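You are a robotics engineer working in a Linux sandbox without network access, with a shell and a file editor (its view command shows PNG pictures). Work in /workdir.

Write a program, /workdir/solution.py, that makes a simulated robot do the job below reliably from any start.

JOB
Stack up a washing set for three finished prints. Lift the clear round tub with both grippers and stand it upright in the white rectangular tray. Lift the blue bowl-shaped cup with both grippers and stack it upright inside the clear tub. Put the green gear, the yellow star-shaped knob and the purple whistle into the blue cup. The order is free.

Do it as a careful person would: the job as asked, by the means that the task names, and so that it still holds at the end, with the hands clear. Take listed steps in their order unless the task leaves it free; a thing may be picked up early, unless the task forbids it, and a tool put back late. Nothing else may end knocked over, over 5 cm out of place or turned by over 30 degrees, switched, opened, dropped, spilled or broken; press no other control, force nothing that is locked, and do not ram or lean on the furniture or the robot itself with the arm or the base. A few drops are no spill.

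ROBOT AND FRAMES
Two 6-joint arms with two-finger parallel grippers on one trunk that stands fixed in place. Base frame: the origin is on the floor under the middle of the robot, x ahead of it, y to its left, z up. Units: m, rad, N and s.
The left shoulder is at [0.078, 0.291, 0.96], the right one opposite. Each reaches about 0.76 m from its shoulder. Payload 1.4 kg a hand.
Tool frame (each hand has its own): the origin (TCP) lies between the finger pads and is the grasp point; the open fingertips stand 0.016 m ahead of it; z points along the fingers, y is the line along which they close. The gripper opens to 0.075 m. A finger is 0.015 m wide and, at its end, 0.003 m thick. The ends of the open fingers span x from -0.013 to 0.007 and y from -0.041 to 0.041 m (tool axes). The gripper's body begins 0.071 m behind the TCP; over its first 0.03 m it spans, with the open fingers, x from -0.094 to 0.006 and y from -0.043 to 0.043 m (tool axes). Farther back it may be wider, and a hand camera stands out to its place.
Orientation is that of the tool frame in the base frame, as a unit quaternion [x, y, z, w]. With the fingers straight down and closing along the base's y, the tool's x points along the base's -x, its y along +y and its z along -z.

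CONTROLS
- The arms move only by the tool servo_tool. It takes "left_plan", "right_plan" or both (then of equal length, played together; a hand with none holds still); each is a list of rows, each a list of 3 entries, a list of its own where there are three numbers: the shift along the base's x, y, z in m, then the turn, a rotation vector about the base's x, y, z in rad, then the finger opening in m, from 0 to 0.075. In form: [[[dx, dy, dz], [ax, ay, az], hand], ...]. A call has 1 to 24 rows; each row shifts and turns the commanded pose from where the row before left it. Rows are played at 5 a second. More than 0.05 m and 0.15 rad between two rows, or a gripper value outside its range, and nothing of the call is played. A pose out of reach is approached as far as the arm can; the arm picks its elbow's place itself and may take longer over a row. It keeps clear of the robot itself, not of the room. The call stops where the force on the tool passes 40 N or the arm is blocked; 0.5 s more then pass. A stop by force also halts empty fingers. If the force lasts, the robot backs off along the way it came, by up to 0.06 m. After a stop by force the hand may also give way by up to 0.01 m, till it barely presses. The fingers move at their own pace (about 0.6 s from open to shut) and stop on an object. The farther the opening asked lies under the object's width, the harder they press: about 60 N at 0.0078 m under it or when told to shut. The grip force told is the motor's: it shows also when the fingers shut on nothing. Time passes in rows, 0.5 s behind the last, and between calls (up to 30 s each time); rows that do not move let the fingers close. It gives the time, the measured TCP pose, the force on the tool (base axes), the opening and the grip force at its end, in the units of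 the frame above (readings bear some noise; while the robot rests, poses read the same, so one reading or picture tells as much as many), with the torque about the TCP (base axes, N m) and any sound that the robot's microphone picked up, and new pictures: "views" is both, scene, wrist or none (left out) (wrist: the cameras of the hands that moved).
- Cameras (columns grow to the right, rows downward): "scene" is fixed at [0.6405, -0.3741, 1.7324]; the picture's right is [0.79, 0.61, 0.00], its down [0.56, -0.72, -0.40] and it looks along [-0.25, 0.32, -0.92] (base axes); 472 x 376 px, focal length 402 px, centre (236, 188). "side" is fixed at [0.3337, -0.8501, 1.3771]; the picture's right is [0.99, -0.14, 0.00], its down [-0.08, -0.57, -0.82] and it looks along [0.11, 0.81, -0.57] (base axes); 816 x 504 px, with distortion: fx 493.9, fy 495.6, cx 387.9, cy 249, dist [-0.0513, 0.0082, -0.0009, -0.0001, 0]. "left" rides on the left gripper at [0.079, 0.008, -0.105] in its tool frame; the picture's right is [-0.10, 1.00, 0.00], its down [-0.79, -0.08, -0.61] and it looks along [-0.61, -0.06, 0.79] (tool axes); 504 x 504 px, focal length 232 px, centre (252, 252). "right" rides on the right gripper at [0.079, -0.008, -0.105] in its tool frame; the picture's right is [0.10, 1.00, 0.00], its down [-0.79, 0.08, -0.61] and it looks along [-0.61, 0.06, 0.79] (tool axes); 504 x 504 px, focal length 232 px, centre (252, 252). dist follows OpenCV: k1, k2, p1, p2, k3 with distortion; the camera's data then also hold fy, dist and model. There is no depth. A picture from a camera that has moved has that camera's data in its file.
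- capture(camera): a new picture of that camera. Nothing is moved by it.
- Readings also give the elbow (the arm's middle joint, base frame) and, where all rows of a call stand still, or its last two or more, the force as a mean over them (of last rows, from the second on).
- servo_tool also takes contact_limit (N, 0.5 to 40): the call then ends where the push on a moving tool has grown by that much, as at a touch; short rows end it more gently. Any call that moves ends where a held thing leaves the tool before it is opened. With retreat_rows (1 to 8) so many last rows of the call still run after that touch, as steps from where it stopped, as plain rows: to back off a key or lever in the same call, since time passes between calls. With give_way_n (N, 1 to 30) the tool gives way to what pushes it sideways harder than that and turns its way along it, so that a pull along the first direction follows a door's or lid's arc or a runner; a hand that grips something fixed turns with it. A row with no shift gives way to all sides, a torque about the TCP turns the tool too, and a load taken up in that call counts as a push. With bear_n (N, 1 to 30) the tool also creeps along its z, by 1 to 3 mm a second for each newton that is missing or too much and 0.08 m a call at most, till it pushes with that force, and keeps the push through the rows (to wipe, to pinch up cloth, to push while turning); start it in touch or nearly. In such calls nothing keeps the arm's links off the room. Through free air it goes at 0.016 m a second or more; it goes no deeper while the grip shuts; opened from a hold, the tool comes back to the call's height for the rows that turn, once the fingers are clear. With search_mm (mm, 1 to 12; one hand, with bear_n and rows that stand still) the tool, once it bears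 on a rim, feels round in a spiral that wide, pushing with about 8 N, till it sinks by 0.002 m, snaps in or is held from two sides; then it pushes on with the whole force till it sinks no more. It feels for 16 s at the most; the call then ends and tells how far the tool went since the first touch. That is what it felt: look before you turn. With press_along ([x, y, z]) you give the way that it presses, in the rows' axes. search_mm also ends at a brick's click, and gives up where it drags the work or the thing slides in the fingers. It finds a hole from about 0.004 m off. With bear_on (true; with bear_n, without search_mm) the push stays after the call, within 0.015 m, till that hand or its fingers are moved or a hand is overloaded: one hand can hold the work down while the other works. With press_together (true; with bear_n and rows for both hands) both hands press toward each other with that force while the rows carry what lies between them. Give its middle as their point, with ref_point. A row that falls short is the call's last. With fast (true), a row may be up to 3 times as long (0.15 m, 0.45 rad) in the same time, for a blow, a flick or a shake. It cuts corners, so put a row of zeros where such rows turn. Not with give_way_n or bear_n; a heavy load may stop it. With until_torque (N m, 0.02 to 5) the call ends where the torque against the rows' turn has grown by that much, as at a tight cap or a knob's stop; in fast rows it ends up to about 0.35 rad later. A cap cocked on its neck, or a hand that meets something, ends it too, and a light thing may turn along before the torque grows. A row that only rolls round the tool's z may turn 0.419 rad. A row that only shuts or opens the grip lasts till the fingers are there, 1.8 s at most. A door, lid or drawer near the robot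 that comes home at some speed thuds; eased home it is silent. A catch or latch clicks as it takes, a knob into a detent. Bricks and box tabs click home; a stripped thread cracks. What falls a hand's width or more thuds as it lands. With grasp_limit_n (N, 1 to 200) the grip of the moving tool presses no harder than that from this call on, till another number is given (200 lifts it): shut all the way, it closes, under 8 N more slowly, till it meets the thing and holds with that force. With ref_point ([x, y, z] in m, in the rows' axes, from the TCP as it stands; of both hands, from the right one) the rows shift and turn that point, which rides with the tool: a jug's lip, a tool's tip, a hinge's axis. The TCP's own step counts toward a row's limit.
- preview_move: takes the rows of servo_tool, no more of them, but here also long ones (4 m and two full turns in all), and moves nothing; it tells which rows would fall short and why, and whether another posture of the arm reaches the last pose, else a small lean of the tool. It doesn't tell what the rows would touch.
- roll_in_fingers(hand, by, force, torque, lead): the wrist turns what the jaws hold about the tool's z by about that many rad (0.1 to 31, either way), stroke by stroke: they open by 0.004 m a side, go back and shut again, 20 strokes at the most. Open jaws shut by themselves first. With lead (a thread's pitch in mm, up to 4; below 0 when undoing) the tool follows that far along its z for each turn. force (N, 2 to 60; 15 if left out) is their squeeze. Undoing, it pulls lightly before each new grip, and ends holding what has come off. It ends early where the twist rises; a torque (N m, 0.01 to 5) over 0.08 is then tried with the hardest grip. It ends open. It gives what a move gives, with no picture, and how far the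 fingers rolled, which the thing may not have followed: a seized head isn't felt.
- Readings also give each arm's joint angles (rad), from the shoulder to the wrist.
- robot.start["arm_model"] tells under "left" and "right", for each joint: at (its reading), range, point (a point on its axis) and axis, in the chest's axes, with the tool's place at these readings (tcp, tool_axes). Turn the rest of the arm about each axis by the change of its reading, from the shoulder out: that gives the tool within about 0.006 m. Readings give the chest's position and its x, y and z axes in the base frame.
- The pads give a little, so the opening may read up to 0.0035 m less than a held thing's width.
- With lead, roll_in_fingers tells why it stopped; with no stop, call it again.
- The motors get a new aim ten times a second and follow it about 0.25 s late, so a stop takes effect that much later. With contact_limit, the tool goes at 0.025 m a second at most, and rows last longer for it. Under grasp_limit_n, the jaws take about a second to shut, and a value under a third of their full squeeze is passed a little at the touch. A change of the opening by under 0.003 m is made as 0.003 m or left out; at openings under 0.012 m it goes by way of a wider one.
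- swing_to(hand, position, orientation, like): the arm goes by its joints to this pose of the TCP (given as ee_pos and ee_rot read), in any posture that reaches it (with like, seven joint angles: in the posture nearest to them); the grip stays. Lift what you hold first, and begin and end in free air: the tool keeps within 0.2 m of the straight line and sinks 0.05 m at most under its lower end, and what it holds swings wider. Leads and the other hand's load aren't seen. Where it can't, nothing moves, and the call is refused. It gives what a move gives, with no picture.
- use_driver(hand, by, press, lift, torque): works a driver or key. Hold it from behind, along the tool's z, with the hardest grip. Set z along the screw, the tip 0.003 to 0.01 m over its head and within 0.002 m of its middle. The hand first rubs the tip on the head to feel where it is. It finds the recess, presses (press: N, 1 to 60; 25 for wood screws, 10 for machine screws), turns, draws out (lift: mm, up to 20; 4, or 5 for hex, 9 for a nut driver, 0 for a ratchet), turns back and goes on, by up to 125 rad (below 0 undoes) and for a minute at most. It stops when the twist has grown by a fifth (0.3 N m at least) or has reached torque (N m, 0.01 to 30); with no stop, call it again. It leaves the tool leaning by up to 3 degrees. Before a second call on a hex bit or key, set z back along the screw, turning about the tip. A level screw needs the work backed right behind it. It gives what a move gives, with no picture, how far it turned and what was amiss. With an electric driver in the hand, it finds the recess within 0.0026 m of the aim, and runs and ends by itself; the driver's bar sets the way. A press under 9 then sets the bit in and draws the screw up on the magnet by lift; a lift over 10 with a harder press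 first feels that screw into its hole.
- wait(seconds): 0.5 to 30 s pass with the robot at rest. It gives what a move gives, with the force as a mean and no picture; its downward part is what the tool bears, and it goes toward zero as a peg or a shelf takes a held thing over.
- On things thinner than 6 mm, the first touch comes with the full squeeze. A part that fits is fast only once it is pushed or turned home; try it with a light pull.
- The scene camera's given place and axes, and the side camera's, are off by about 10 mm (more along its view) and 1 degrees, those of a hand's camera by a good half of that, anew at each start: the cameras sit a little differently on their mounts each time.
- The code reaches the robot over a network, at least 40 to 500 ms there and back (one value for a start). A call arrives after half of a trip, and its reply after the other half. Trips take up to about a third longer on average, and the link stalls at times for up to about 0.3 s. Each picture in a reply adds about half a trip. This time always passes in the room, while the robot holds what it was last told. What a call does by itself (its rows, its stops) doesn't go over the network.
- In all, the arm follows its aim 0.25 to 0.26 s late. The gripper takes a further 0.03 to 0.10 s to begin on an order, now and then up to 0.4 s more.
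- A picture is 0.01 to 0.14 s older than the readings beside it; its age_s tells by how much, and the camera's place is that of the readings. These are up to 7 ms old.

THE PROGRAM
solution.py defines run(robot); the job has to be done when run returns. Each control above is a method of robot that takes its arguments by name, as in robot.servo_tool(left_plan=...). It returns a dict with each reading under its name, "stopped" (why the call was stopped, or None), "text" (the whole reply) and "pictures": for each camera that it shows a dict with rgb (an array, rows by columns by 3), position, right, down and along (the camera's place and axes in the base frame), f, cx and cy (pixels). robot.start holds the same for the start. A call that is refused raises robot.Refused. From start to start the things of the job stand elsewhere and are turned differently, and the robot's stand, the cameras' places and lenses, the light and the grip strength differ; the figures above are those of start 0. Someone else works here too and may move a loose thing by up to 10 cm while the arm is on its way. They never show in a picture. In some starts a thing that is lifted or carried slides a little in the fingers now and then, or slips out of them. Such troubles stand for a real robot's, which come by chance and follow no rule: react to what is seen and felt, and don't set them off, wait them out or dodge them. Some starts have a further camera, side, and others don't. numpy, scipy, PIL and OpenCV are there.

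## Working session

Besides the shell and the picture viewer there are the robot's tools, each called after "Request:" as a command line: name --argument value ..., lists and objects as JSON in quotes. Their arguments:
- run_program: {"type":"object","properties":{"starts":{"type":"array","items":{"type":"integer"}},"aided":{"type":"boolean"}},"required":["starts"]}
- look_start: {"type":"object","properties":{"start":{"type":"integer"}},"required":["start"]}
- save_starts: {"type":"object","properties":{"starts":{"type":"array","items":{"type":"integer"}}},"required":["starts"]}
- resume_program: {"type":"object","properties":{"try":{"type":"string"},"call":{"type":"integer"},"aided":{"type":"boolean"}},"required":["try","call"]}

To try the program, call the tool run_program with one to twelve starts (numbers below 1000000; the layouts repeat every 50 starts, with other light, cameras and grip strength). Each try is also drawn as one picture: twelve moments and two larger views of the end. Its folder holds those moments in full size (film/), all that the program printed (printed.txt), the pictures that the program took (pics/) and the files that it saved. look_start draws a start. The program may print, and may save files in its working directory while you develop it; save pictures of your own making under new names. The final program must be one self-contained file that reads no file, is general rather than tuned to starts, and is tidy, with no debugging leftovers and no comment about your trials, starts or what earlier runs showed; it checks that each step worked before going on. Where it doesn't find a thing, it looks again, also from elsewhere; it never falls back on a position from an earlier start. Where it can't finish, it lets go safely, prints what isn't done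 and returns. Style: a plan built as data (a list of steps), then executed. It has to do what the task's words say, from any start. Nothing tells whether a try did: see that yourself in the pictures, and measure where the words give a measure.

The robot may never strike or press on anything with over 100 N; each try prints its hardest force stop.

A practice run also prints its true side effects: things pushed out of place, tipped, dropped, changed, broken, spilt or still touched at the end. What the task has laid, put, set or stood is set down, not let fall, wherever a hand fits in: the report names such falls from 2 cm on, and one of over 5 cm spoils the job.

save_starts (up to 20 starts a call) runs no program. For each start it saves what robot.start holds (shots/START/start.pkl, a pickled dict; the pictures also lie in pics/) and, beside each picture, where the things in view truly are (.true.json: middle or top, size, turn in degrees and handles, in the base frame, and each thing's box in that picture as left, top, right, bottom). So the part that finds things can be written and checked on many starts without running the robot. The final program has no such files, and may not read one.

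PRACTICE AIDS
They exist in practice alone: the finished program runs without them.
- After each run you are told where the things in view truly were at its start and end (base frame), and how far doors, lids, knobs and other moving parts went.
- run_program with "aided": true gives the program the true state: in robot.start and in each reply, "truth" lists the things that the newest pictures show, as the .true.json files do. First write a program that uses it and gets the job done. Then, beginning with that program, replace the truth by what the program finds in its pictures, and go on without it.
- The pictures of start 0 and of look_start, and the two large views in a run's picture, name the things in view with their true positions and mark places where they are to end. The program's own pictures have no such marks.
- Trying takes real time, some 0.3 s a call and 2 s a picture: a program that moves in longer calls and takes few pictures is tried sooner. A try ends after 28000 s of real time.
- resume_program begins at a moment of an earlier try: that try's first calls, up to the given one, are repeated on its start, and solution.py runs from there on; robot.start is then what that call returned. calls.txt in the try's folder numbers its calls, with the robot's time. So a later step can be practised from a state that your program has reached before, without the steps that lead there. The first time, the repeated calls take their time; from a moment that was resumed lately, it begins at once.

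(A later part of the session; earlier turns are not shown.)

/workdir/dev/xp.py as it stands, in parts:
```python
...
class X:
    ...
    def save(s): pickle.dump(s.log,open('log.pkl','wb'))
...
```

View /workdir/runs/029_start240/film.png

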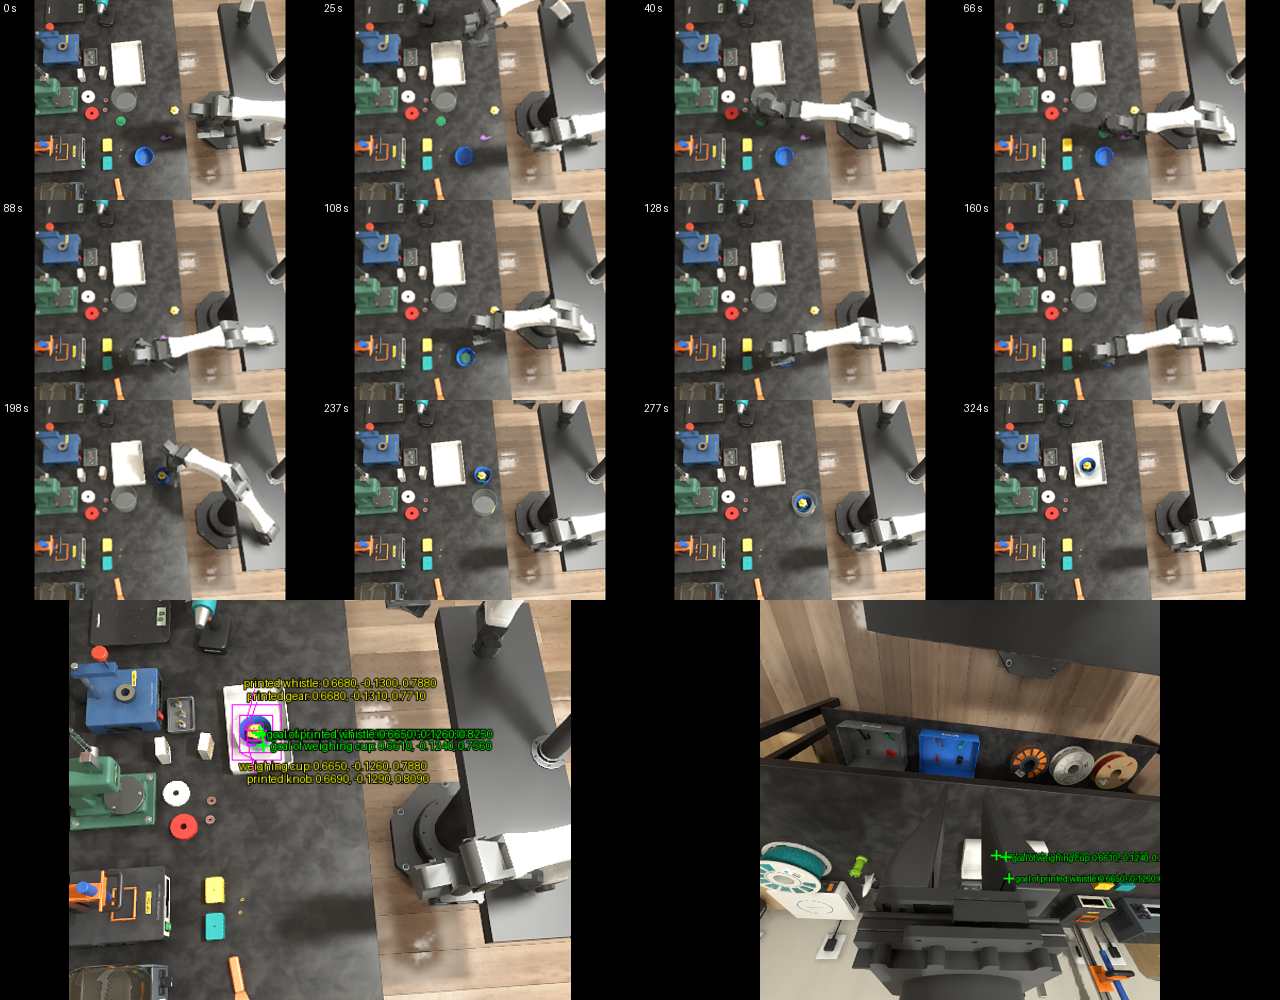

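```bash
cd /workdir; grep -n "print(" solution.py; sed -n '1330,1649p' solution.py
```

```text
1648:                print(f"{step.words}: {reason}")
1649:    print("Not done: " + "; ".join(step.words for step in undone()) if undone() else "The washing set is stacked.")

    @property
    def planner(self):
        return Planner(self.model, {name: self.model.place(name) for name in THINGS if name in self.model.known})

    # -- looking

    def picture(self, source, held=None):
        """A new picture; held are points on what the hands carry."""
        rgb = self.robot.capture(camera=source)["pictures"][source]["rgb"]
        for hand in SIDE:
            self.model.take_posture(hand, self.arms.read_joints(hand))
        camera, hidden = self.model.camera(source), np.zeros(rgb.shape[:2], np.uint8)
        for hand in SIDE:
            cover_arm(hidden, camera, hand, self.arms.joints(hand), self.arms.gap(hand))
        if held is not None:
            fill_hull(hidden, camera.project(held))
        return Picture(rgb, hidden)

    def take_stock(self, source):
        """Look for what is lost, on the bench and in the cup; returns the picture."""
        picture = self.picture(source)
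        found = self.model.observe(source, picture, set(THINGS) - self.stowed, self.lost)
        if "cup" in found:
            inside = prints_in_cup(picture, self.model.camera(source), self.model.place("cup"))
            spilt = self.model.observe(source, picture, self.stowed - inside, ()) if source == "scene" else set()
            self.stowed = (self.stowed | inside) - spilt
            self.model.known -= inside
        self.lost -= found | self.stowed
        # Against the white tray the clear tub hardly shows, but the cup that stands in it does.
        if "tub" in self.lost and self.nested and "cup" in found and "tray" not in self.lost:
            cup, tub = self.model.place("cup"), self.model.place("tub")
            if outside("tray", self.model.place("tray"), cup) < -THINGS["cup"].radius:
                self.model.relocate("tub", tub if norm((tub - cup)[:2]) < 0.016 else cup)
                self.lost.remove("tub")
        return picture

    def look_from_above(self, hand, point):
        self.park(OTHER[hand])
        heading = heading_of(point - shoulder(hand))
        position = shoulder(hand) + level(heading) * min(reach(hand, point), 0.5)
        self.arms.travel({hand: (position, attitude(heading, deg(20)))})
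        self.take_stock(hand)

    def park(self, *hands):
        away = {hand: PARKED[hand] for hand in hands if norm(self.arms.pose(hand)[0] - PARKED[hand][0]) > 0.04}
        if away:
            self.arms.travel(away)
        for hand in hands:
            self.arms.realign(hand)

    def survey(self, views=()):
        """Find all things from the scene camera, and look for those that it misses with the hands' cameras."""
        self.park(*SIDE)
        self.lost = set(THINGS) - self.stowed
        picture = self.take_stock("scene")
        for view in views:
            self.look_from_above(*view)
        last_seen = [foot(self.model.place(name)) for name in self.lost if self.model.place(name).any()]
        for view in [(min(SIDE, key=lambda hand: reach(hand, point)), point) for point in last_seen] + SEARCH_VIEWS:
            if self.lost:
                self.look_from_above(*view)
        self.park(*SIDE)
        self.model.known -= self.lost
        if not self.lost:
            self.model.bench = map_bench(picture, self.model.camera("scene"), self.planner.places)
        if not self.lost & {"cup", "tub"}:
            self.nested = self.holds("cup", "tub")

    def prepare(self):
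        """Measure each hand's camera against its fingers, then the arms against the things on the bench."""
        unmeasured = set(SIDE)
        for tilt, height in ((70, 1.08), (100, 1.16)):
            self.arms.travel({hand: (np.array([0.47, 0.26 * SIDE[hand], height]), attitude(0.0, deg(tilt)))
                              for hand in SIDE})
            for hand in sorted(unmeasured):
                mount, quality = fit_mount(self.picture(hand), self.model.mounts[hand], self.arms.gap(hand))
                if quality > PLAUSIBLE:
                    self.model.mounts[hand] = mount
                    unmeasured.remove(hand)
            if not unmeasured:
                break
        self.arms.opening = dict.fromkeys(SIDE, PINCH_OPENING)
        self.survey(CALIBRATION_VIEWS)
        self.ready = True

    def confirm(self, name, move):
        """Look at a thing just before it is touched: the move's own thing, or with that in hand, its vessel."""
        held, wanted = None, {name, "cup", *PRINTS} - self.stowed
        if name != move.name:
            station = self.station(move)
            held = placed(THINGS[move.name].corners, station[[0, 1, 3]] + self.model.place(move.name) * [0, 0, 1])
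            held, wanted = held + (station[2] - BENCH) * UP, wanted - set(self.planner.load(move.name))
        found = set()
        for source in [*move.grips, "scene"]:
            if source != "scene" or name not in found:
                found |= self.model.observe(source, self.picture(source, held), wanted, {name} - found)
        place = self.model.place(name)
        if name not in found and norm((self.hidden_at.get(name, np.inf) - place)[:2]) > 0.015:
            self.hidden_at[name] = place
            raise Setback(f"the {name} does not show where it was")

    # -- handling

    def put(self, name, into):
        """Make one move toward having this thing in that vessel."""
        try:
            if self.lost & {name, into}:
                raise Setback("not found: " + ", ".join(self.lost & {name, into}))
            self.perform(self.planner.next_move(name, into) or self.planner.clearing(name, into))
        except Setback:
            self.model.failures[name] += 1
            raise

    def return_tray(self):
        if "tray" in self.lost:
            raise Setback("not found: tray")
        spin = wrap(self.tray_home[2] - self.model.place("tray")[2], np.pi)
        self.perform(self.planner.bring("tray", self.tray_home, spin))

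    def perform(self, move):
        """Take a thing, slide or carry it, and let it go whatever happens."""
        if move is None:
            raise Setback("no way within the arms' reach is free")
        move = self.approach(move)
        if move.name == "tray" and self.tray_home is None:
            self.tray_home = self.model.place("tray")
        try:
            self.take(move)
            if move.height is None:
                self.shift(move, raised(move.goal, -0.002), pace=0.01)
            else:
                self.carry(move)
        finally:
            self.record(move)
            self.let_go(move)

    def approach(self, move):
        """Bring the open hands over the thing; returns the move as it fits what they see from there."""
        planned = self.model.place(move.name)
        self.arms.opening.update(dict.fromkeys(move.grips, self.planner.openings(move.name)[0]))
        self.arms.travel(move.poses(raised(move.start, HOVER)))
        self.confirm(move.name, move)
        change = self.model.place(move.name) - planned
        change[2] = wrap(change[2], THINGS[move.name].period) if THINGS[move.name].period >= np.pi else 0
        if norm(change[:2]) > 0.02 or abs(change[2]) > deg(15):
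            raise Setback(f"the {move.name} has moved")
        move = replace(move, start=move.start + np.insert(change, 2, 0))
        self.arms.line(move.poses(raised(move.start, 0.6 * HOVER)), pace=0.01)
        return move

    def take(self, move):
        """Lower the fingers round the thing, shut them, and check that they hold it."""
        poses = move.poses(move.start)
        self.arms.line(poses, pace=0.012)
        self.arms.settle(poses)
        stuck = [hand for hand, (position, _) in poses.items()
                 if self.arms.blocked(hand) or norm(self.arms.pose(hand)[0] - position) > 0.007]
        if stuck:
            self.model.snags += [(move.name, move.grips[hand].offsets) for hand in stuck if move.name in VESSELS]
            self.arms.adrift.update(stuck)
            self.arms.rise(move.grips, by=0.02)
            raise Setback(f"the fingers do not get round the {move.name}")
        self.arms.grip(dict.fromkeys(move.grips, 0.0), grasp_limit_n=SQUEEZE[move.name])
        self.check_hold(move)
        if move.name in PRINTS and any(self.arms.gap(hand) < 0.013 for hand in move.grips):
            raise Setback(f"the {move.name} is only caught by an edge")

    def holding(self, move):
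        """The grips of the move that have something between their fingers."""
        least = 0.3 * HUBS[move.name].width if move.name in PRINTS else 0.0008
        return {hand: grip for hand, grip in move.grips.items()
                if self.arms.squeezes(hand) and self.arms.gap(hand) > least}

    def check_hold(self, move):
        if len(self.holding(move)) < len(move.grips):
            raise Setback(f"the {move.name} is not held")

    def station(self, move):
        """Where the thing in hand is."""
        if not self.holding(move):
            raise Setback(f"the {move.name} has slipped out")
        return np.mean([move.station(hand, *self.arms.pose(hand)) for hand in self.holding(move)], axis=0)

    def shift(self, move, end, pace):
        """Take the thing in hand straight to a station."""
        def way(grip):
            return lambda t: grip.at(start + t[:, None] * (end - start))

        start = self.station(move)
        self.arms.trace({hand: way(grip) for hand, grip in move.grips.items()}, pace)
        self.check_hold(move)

    def settle(self, move, station, within, rounds):
        """Close in on a station, with both hands alike so that they do not fight; returns what is still missing."""
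        for _ in range(rounds):
            miss = (station - self.station(move))[:3]
            poses = {hand: self.arms.pose(hand) for hand in move.grips}
            self.arms.settle({hand: (position + miss, axes) for hand, (position, axes) in poses.items()}, within, 1)
        return (station - self.station(move))[:3]

    def record(self, move):
        """A vessel, and all in it, now stands where it is held; whatever else was moved has to be found anew."""
        load, start = self.planner.load(move.name), self.model.place(move.name) * [1, 1, 0]
        for name in load:
            if self.holding(move) and move.name in VESSELS:
                self.model.relocate(name, self.model.place(name) + self.station(move)[[0, 1, 3]] - start)
            else:
                self.model.known.discard(name)

    def carry(self, move):
        try:
            self.shift(move, at_height(move.start, move.height), pace=0.012)
            self.settle(move, at_height(move.start, move.height), within=0.006, rounds=2)
            self.set_down(self.bring_over(move) if move.into else move)
        except Setback:
            self.put_aside(move)
            raise

    def bring_over(self, move):
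        """Carry the thing over its vessel; returns the move as it fits what the hands see from there."""
        for _ in range(3):
            planned = self.model.place(move.into)
            self.shift(move, at_height(move.goal, move.height), pace=0.018)
            self.confirm(move.into, move)
            change = (self.model.place(move.into) - planned)[:2]
            if norm(change) < 0.015:
                return replace(move, goal=move.goal + [*change, 0, 0])
            move = self.planner.onward(move, self.station(move), move.into)
            if move is None:
                break
        raise Setback("its vessel has moved")

    def set_down(self, move):
        """Lower the thing to its goal; a print that meets the pile below the cup's rim has arrived."""
        over, down = at_height(move.goal, move.height - 0.005), raised(move.goal, -0.002)
        self.shift(move, over, pace=0.012)
        if norm(self.settle(move, over, within=0.0025, rounds=3)[:2]) > 0.01:
            raise Setback(f"the {move.name} does not get over its place")
        self.shift(move, down, pace=0.01)
        miss = self.settle(move, down, within=0.004, rounds=1)
        if miss[2] < -0.02:
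            below_rim = self.station(move)[2] < BENCH + THINGS["cup"].height - 0.004
            if not (move.into == "cup" and below_rim and norm(miss[:2]) < 0.015):
                raise Setback(f"the {move.name} met something on its way down")
            self.shift(move, self.station(move), pace=0.01)

    def put_aside(self, move):
        """Set what is still held down on a free spot of the bench."""
        holding = self.holding(move)
        if holding:
            for hand in set(move.grips) - set(holding):
                self.arms.rise([hand], by=0.05)
                self.park(hand)
            move = replace(move, grips=holding)
            self.shift(move, at_height(self.station(move), move.height), pace=0.012)
            aside = self.planner.onward(move, self.station(move), None)
            self.set_down(aside or replace(move, goal=move.start))

    def let_go(self, move):
        """Open the fingers and rise; fingers that press on the cup from within would lift it."""
        openings = {hand: np.clip(self.arms.gap(hand) + 0.006, RELEASE_OPENING[move.name], FULL_GAP)
                    for hand in move.grips}
        self.arms.grip(openings)
        for hand, opening in openings.items():
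            if move.into == "cup" and self.arms.gap(hand) < opening - 0.001:
                self.arms.grip({hand: max(self.arms.gap(hand) - 0.004, 0.0)})
        self.arms.rise(move.grips, by=0.03)

    # -- what is done

    def holds(self, name, into):
        return name in self.stowed or (not self.lost & {name, into} and name in self.planner.load(into)[1:])

    def tray_is_home(self):
        if self.tray_home is None:
            return True
        change = self.model.place("tray") - self.tray_home
        return "tray" not in self.lost and norm(change[:2]) < 0.02 and abs(wrap(change[2], np.pi)) < deg(12)


# ---------------------------------------------------------------- the plan

@dataclass(frozen=True)
class Step:
    """A part of the job: a test of whether it is done, and a skill that is repeated until it is."""
    words: str
    done: callable
    skill: callable
    arguments: tuple = ()


PLAN = [
    Step("calibrate and find the things", lambda job: job.ready, Job.prepare),
    Step("put the gear into the cup", Job.holds, Job.put, ("gear", "cup")),
    Step("put the whistle into the cup", Job.holds, Job.put, ("whistle", "cup")),
    Step("put the knob into the cup", Job.holds, Job.put, ("knob", "cup")),
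    Step("stack the cup in the tub", Job.holds, Job.put, ("cup", "tub")),
    Step("stand the tub in the tray", Job.holds, Job.put, ("tub", "tray")),
    Step("slide the tray back to its place", Job.tray_is_home, Job.return_tray),
]
MOVES_PER_STEP = 10


def run(robot):
    """Work on the first step that is not done, and look at the whole bench again after every move."""
    job = Job(robot)
    moves_left = dict.fromkeys(PLAN, MOVES_PER_STEP)

    def undone():
        return [step for step in PLAN if not step.done(job, *step.arguments)]

    while step := next((step for step in undone() if moves_left[step]), None):
        moves_left[step] -= 1
        for action in (lambda: step.skill(job, *step.arguments), job.survey):
            try:
                action()
            except (Setback, robot.Refused) as reason:
                print(f"{step.words}: {reason}")
    print("Not done: " + "; ".join(step.words for step in undone()) if undone() else "The washing set is stacked.")
```

```bash
cd /workdir; python3 - <<'E'
from PIL import Image, ImageDraw
import glob
ds=sorted(glob.glob('runs/029_*'))
ims=[]
for d in ds:
    f=sorted(glob.glob(d+'/film/*.png'))[-1]
    im=Image.open(f).convert('RGB').resize((472,376))
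    ImageDraw.Draw(im).text((5,5),d[-3:],fill=(255,255,0))
    ims.append(im)
W=Image.new('RGB',(472*4,376*3))
for i,im in enumerate(ims): W.paste(im,(472*(i%4),376*(i//4)))
W.save('dev/ends_029.png')
E
```

```text
(no output)
```

View /workdir/dev/ends_029.png

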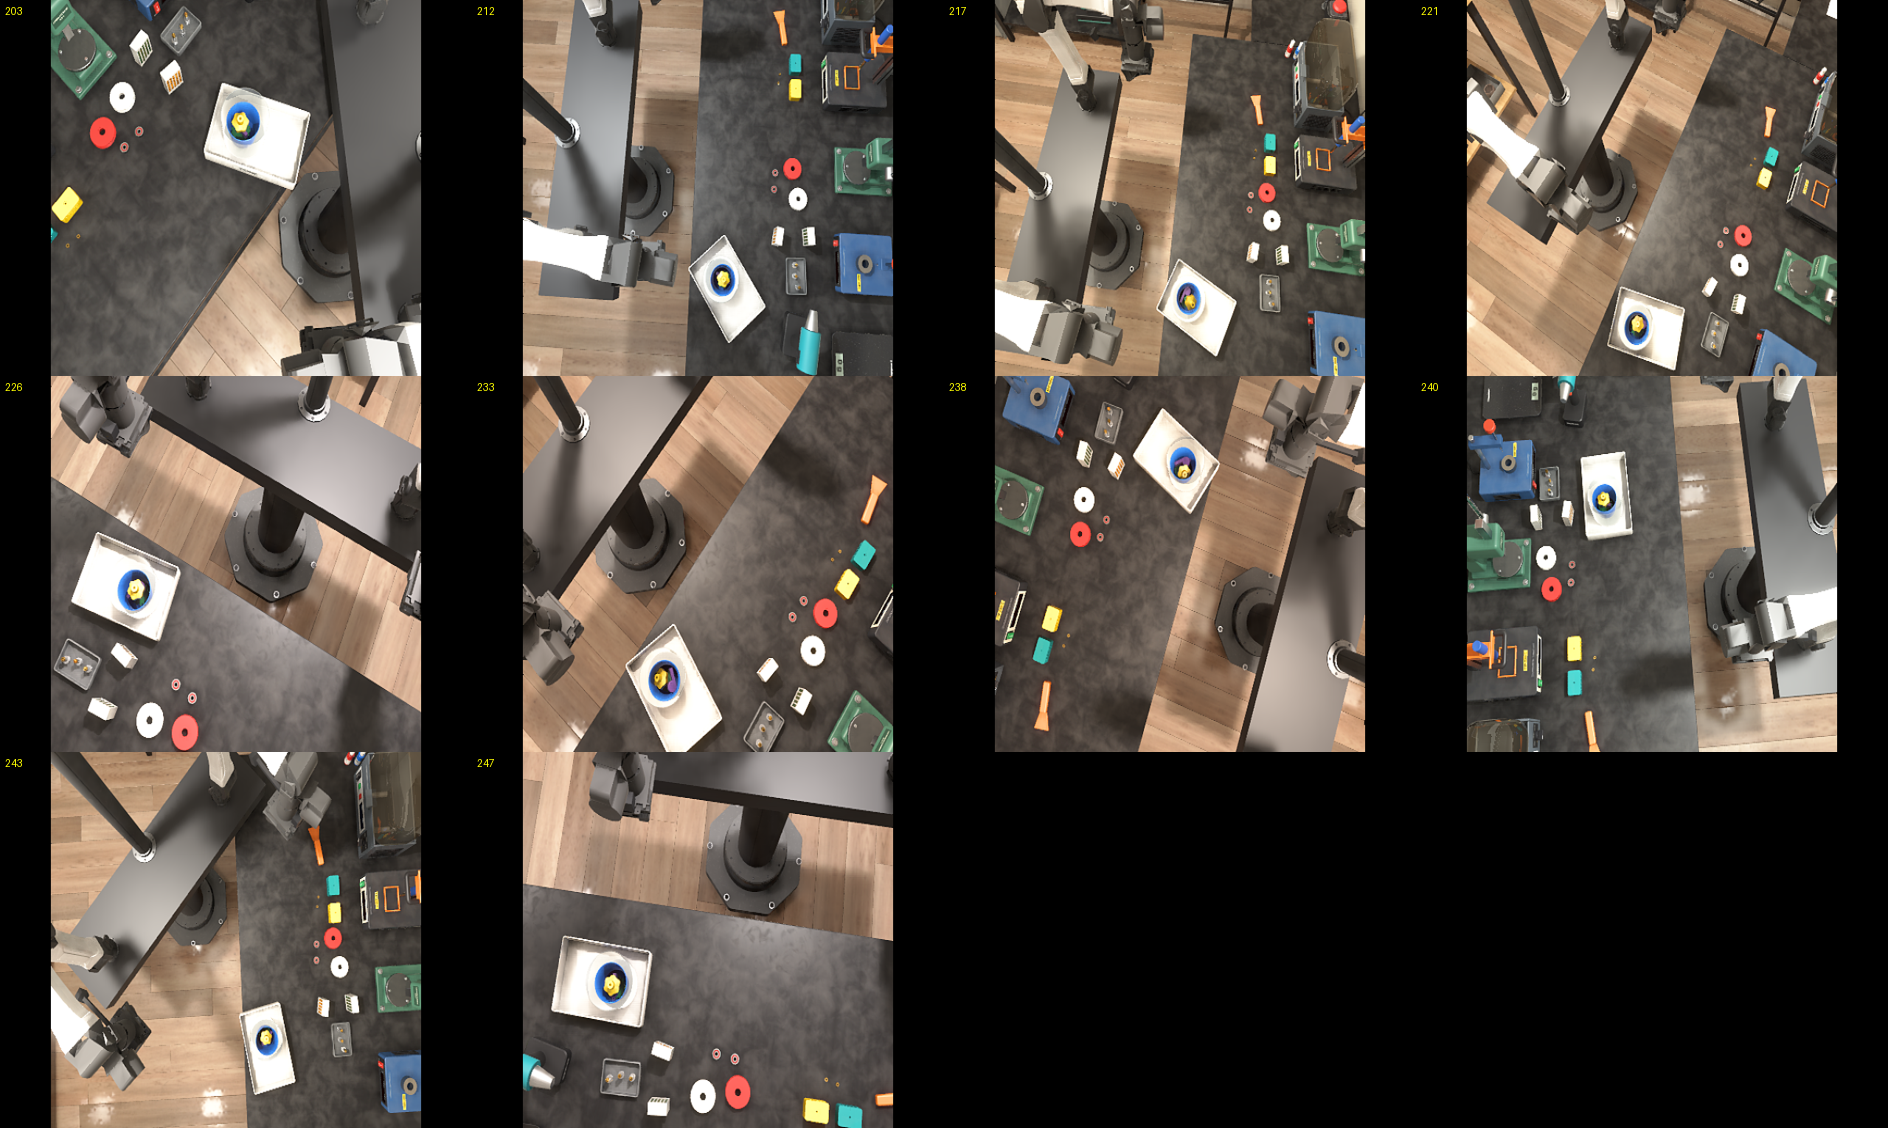

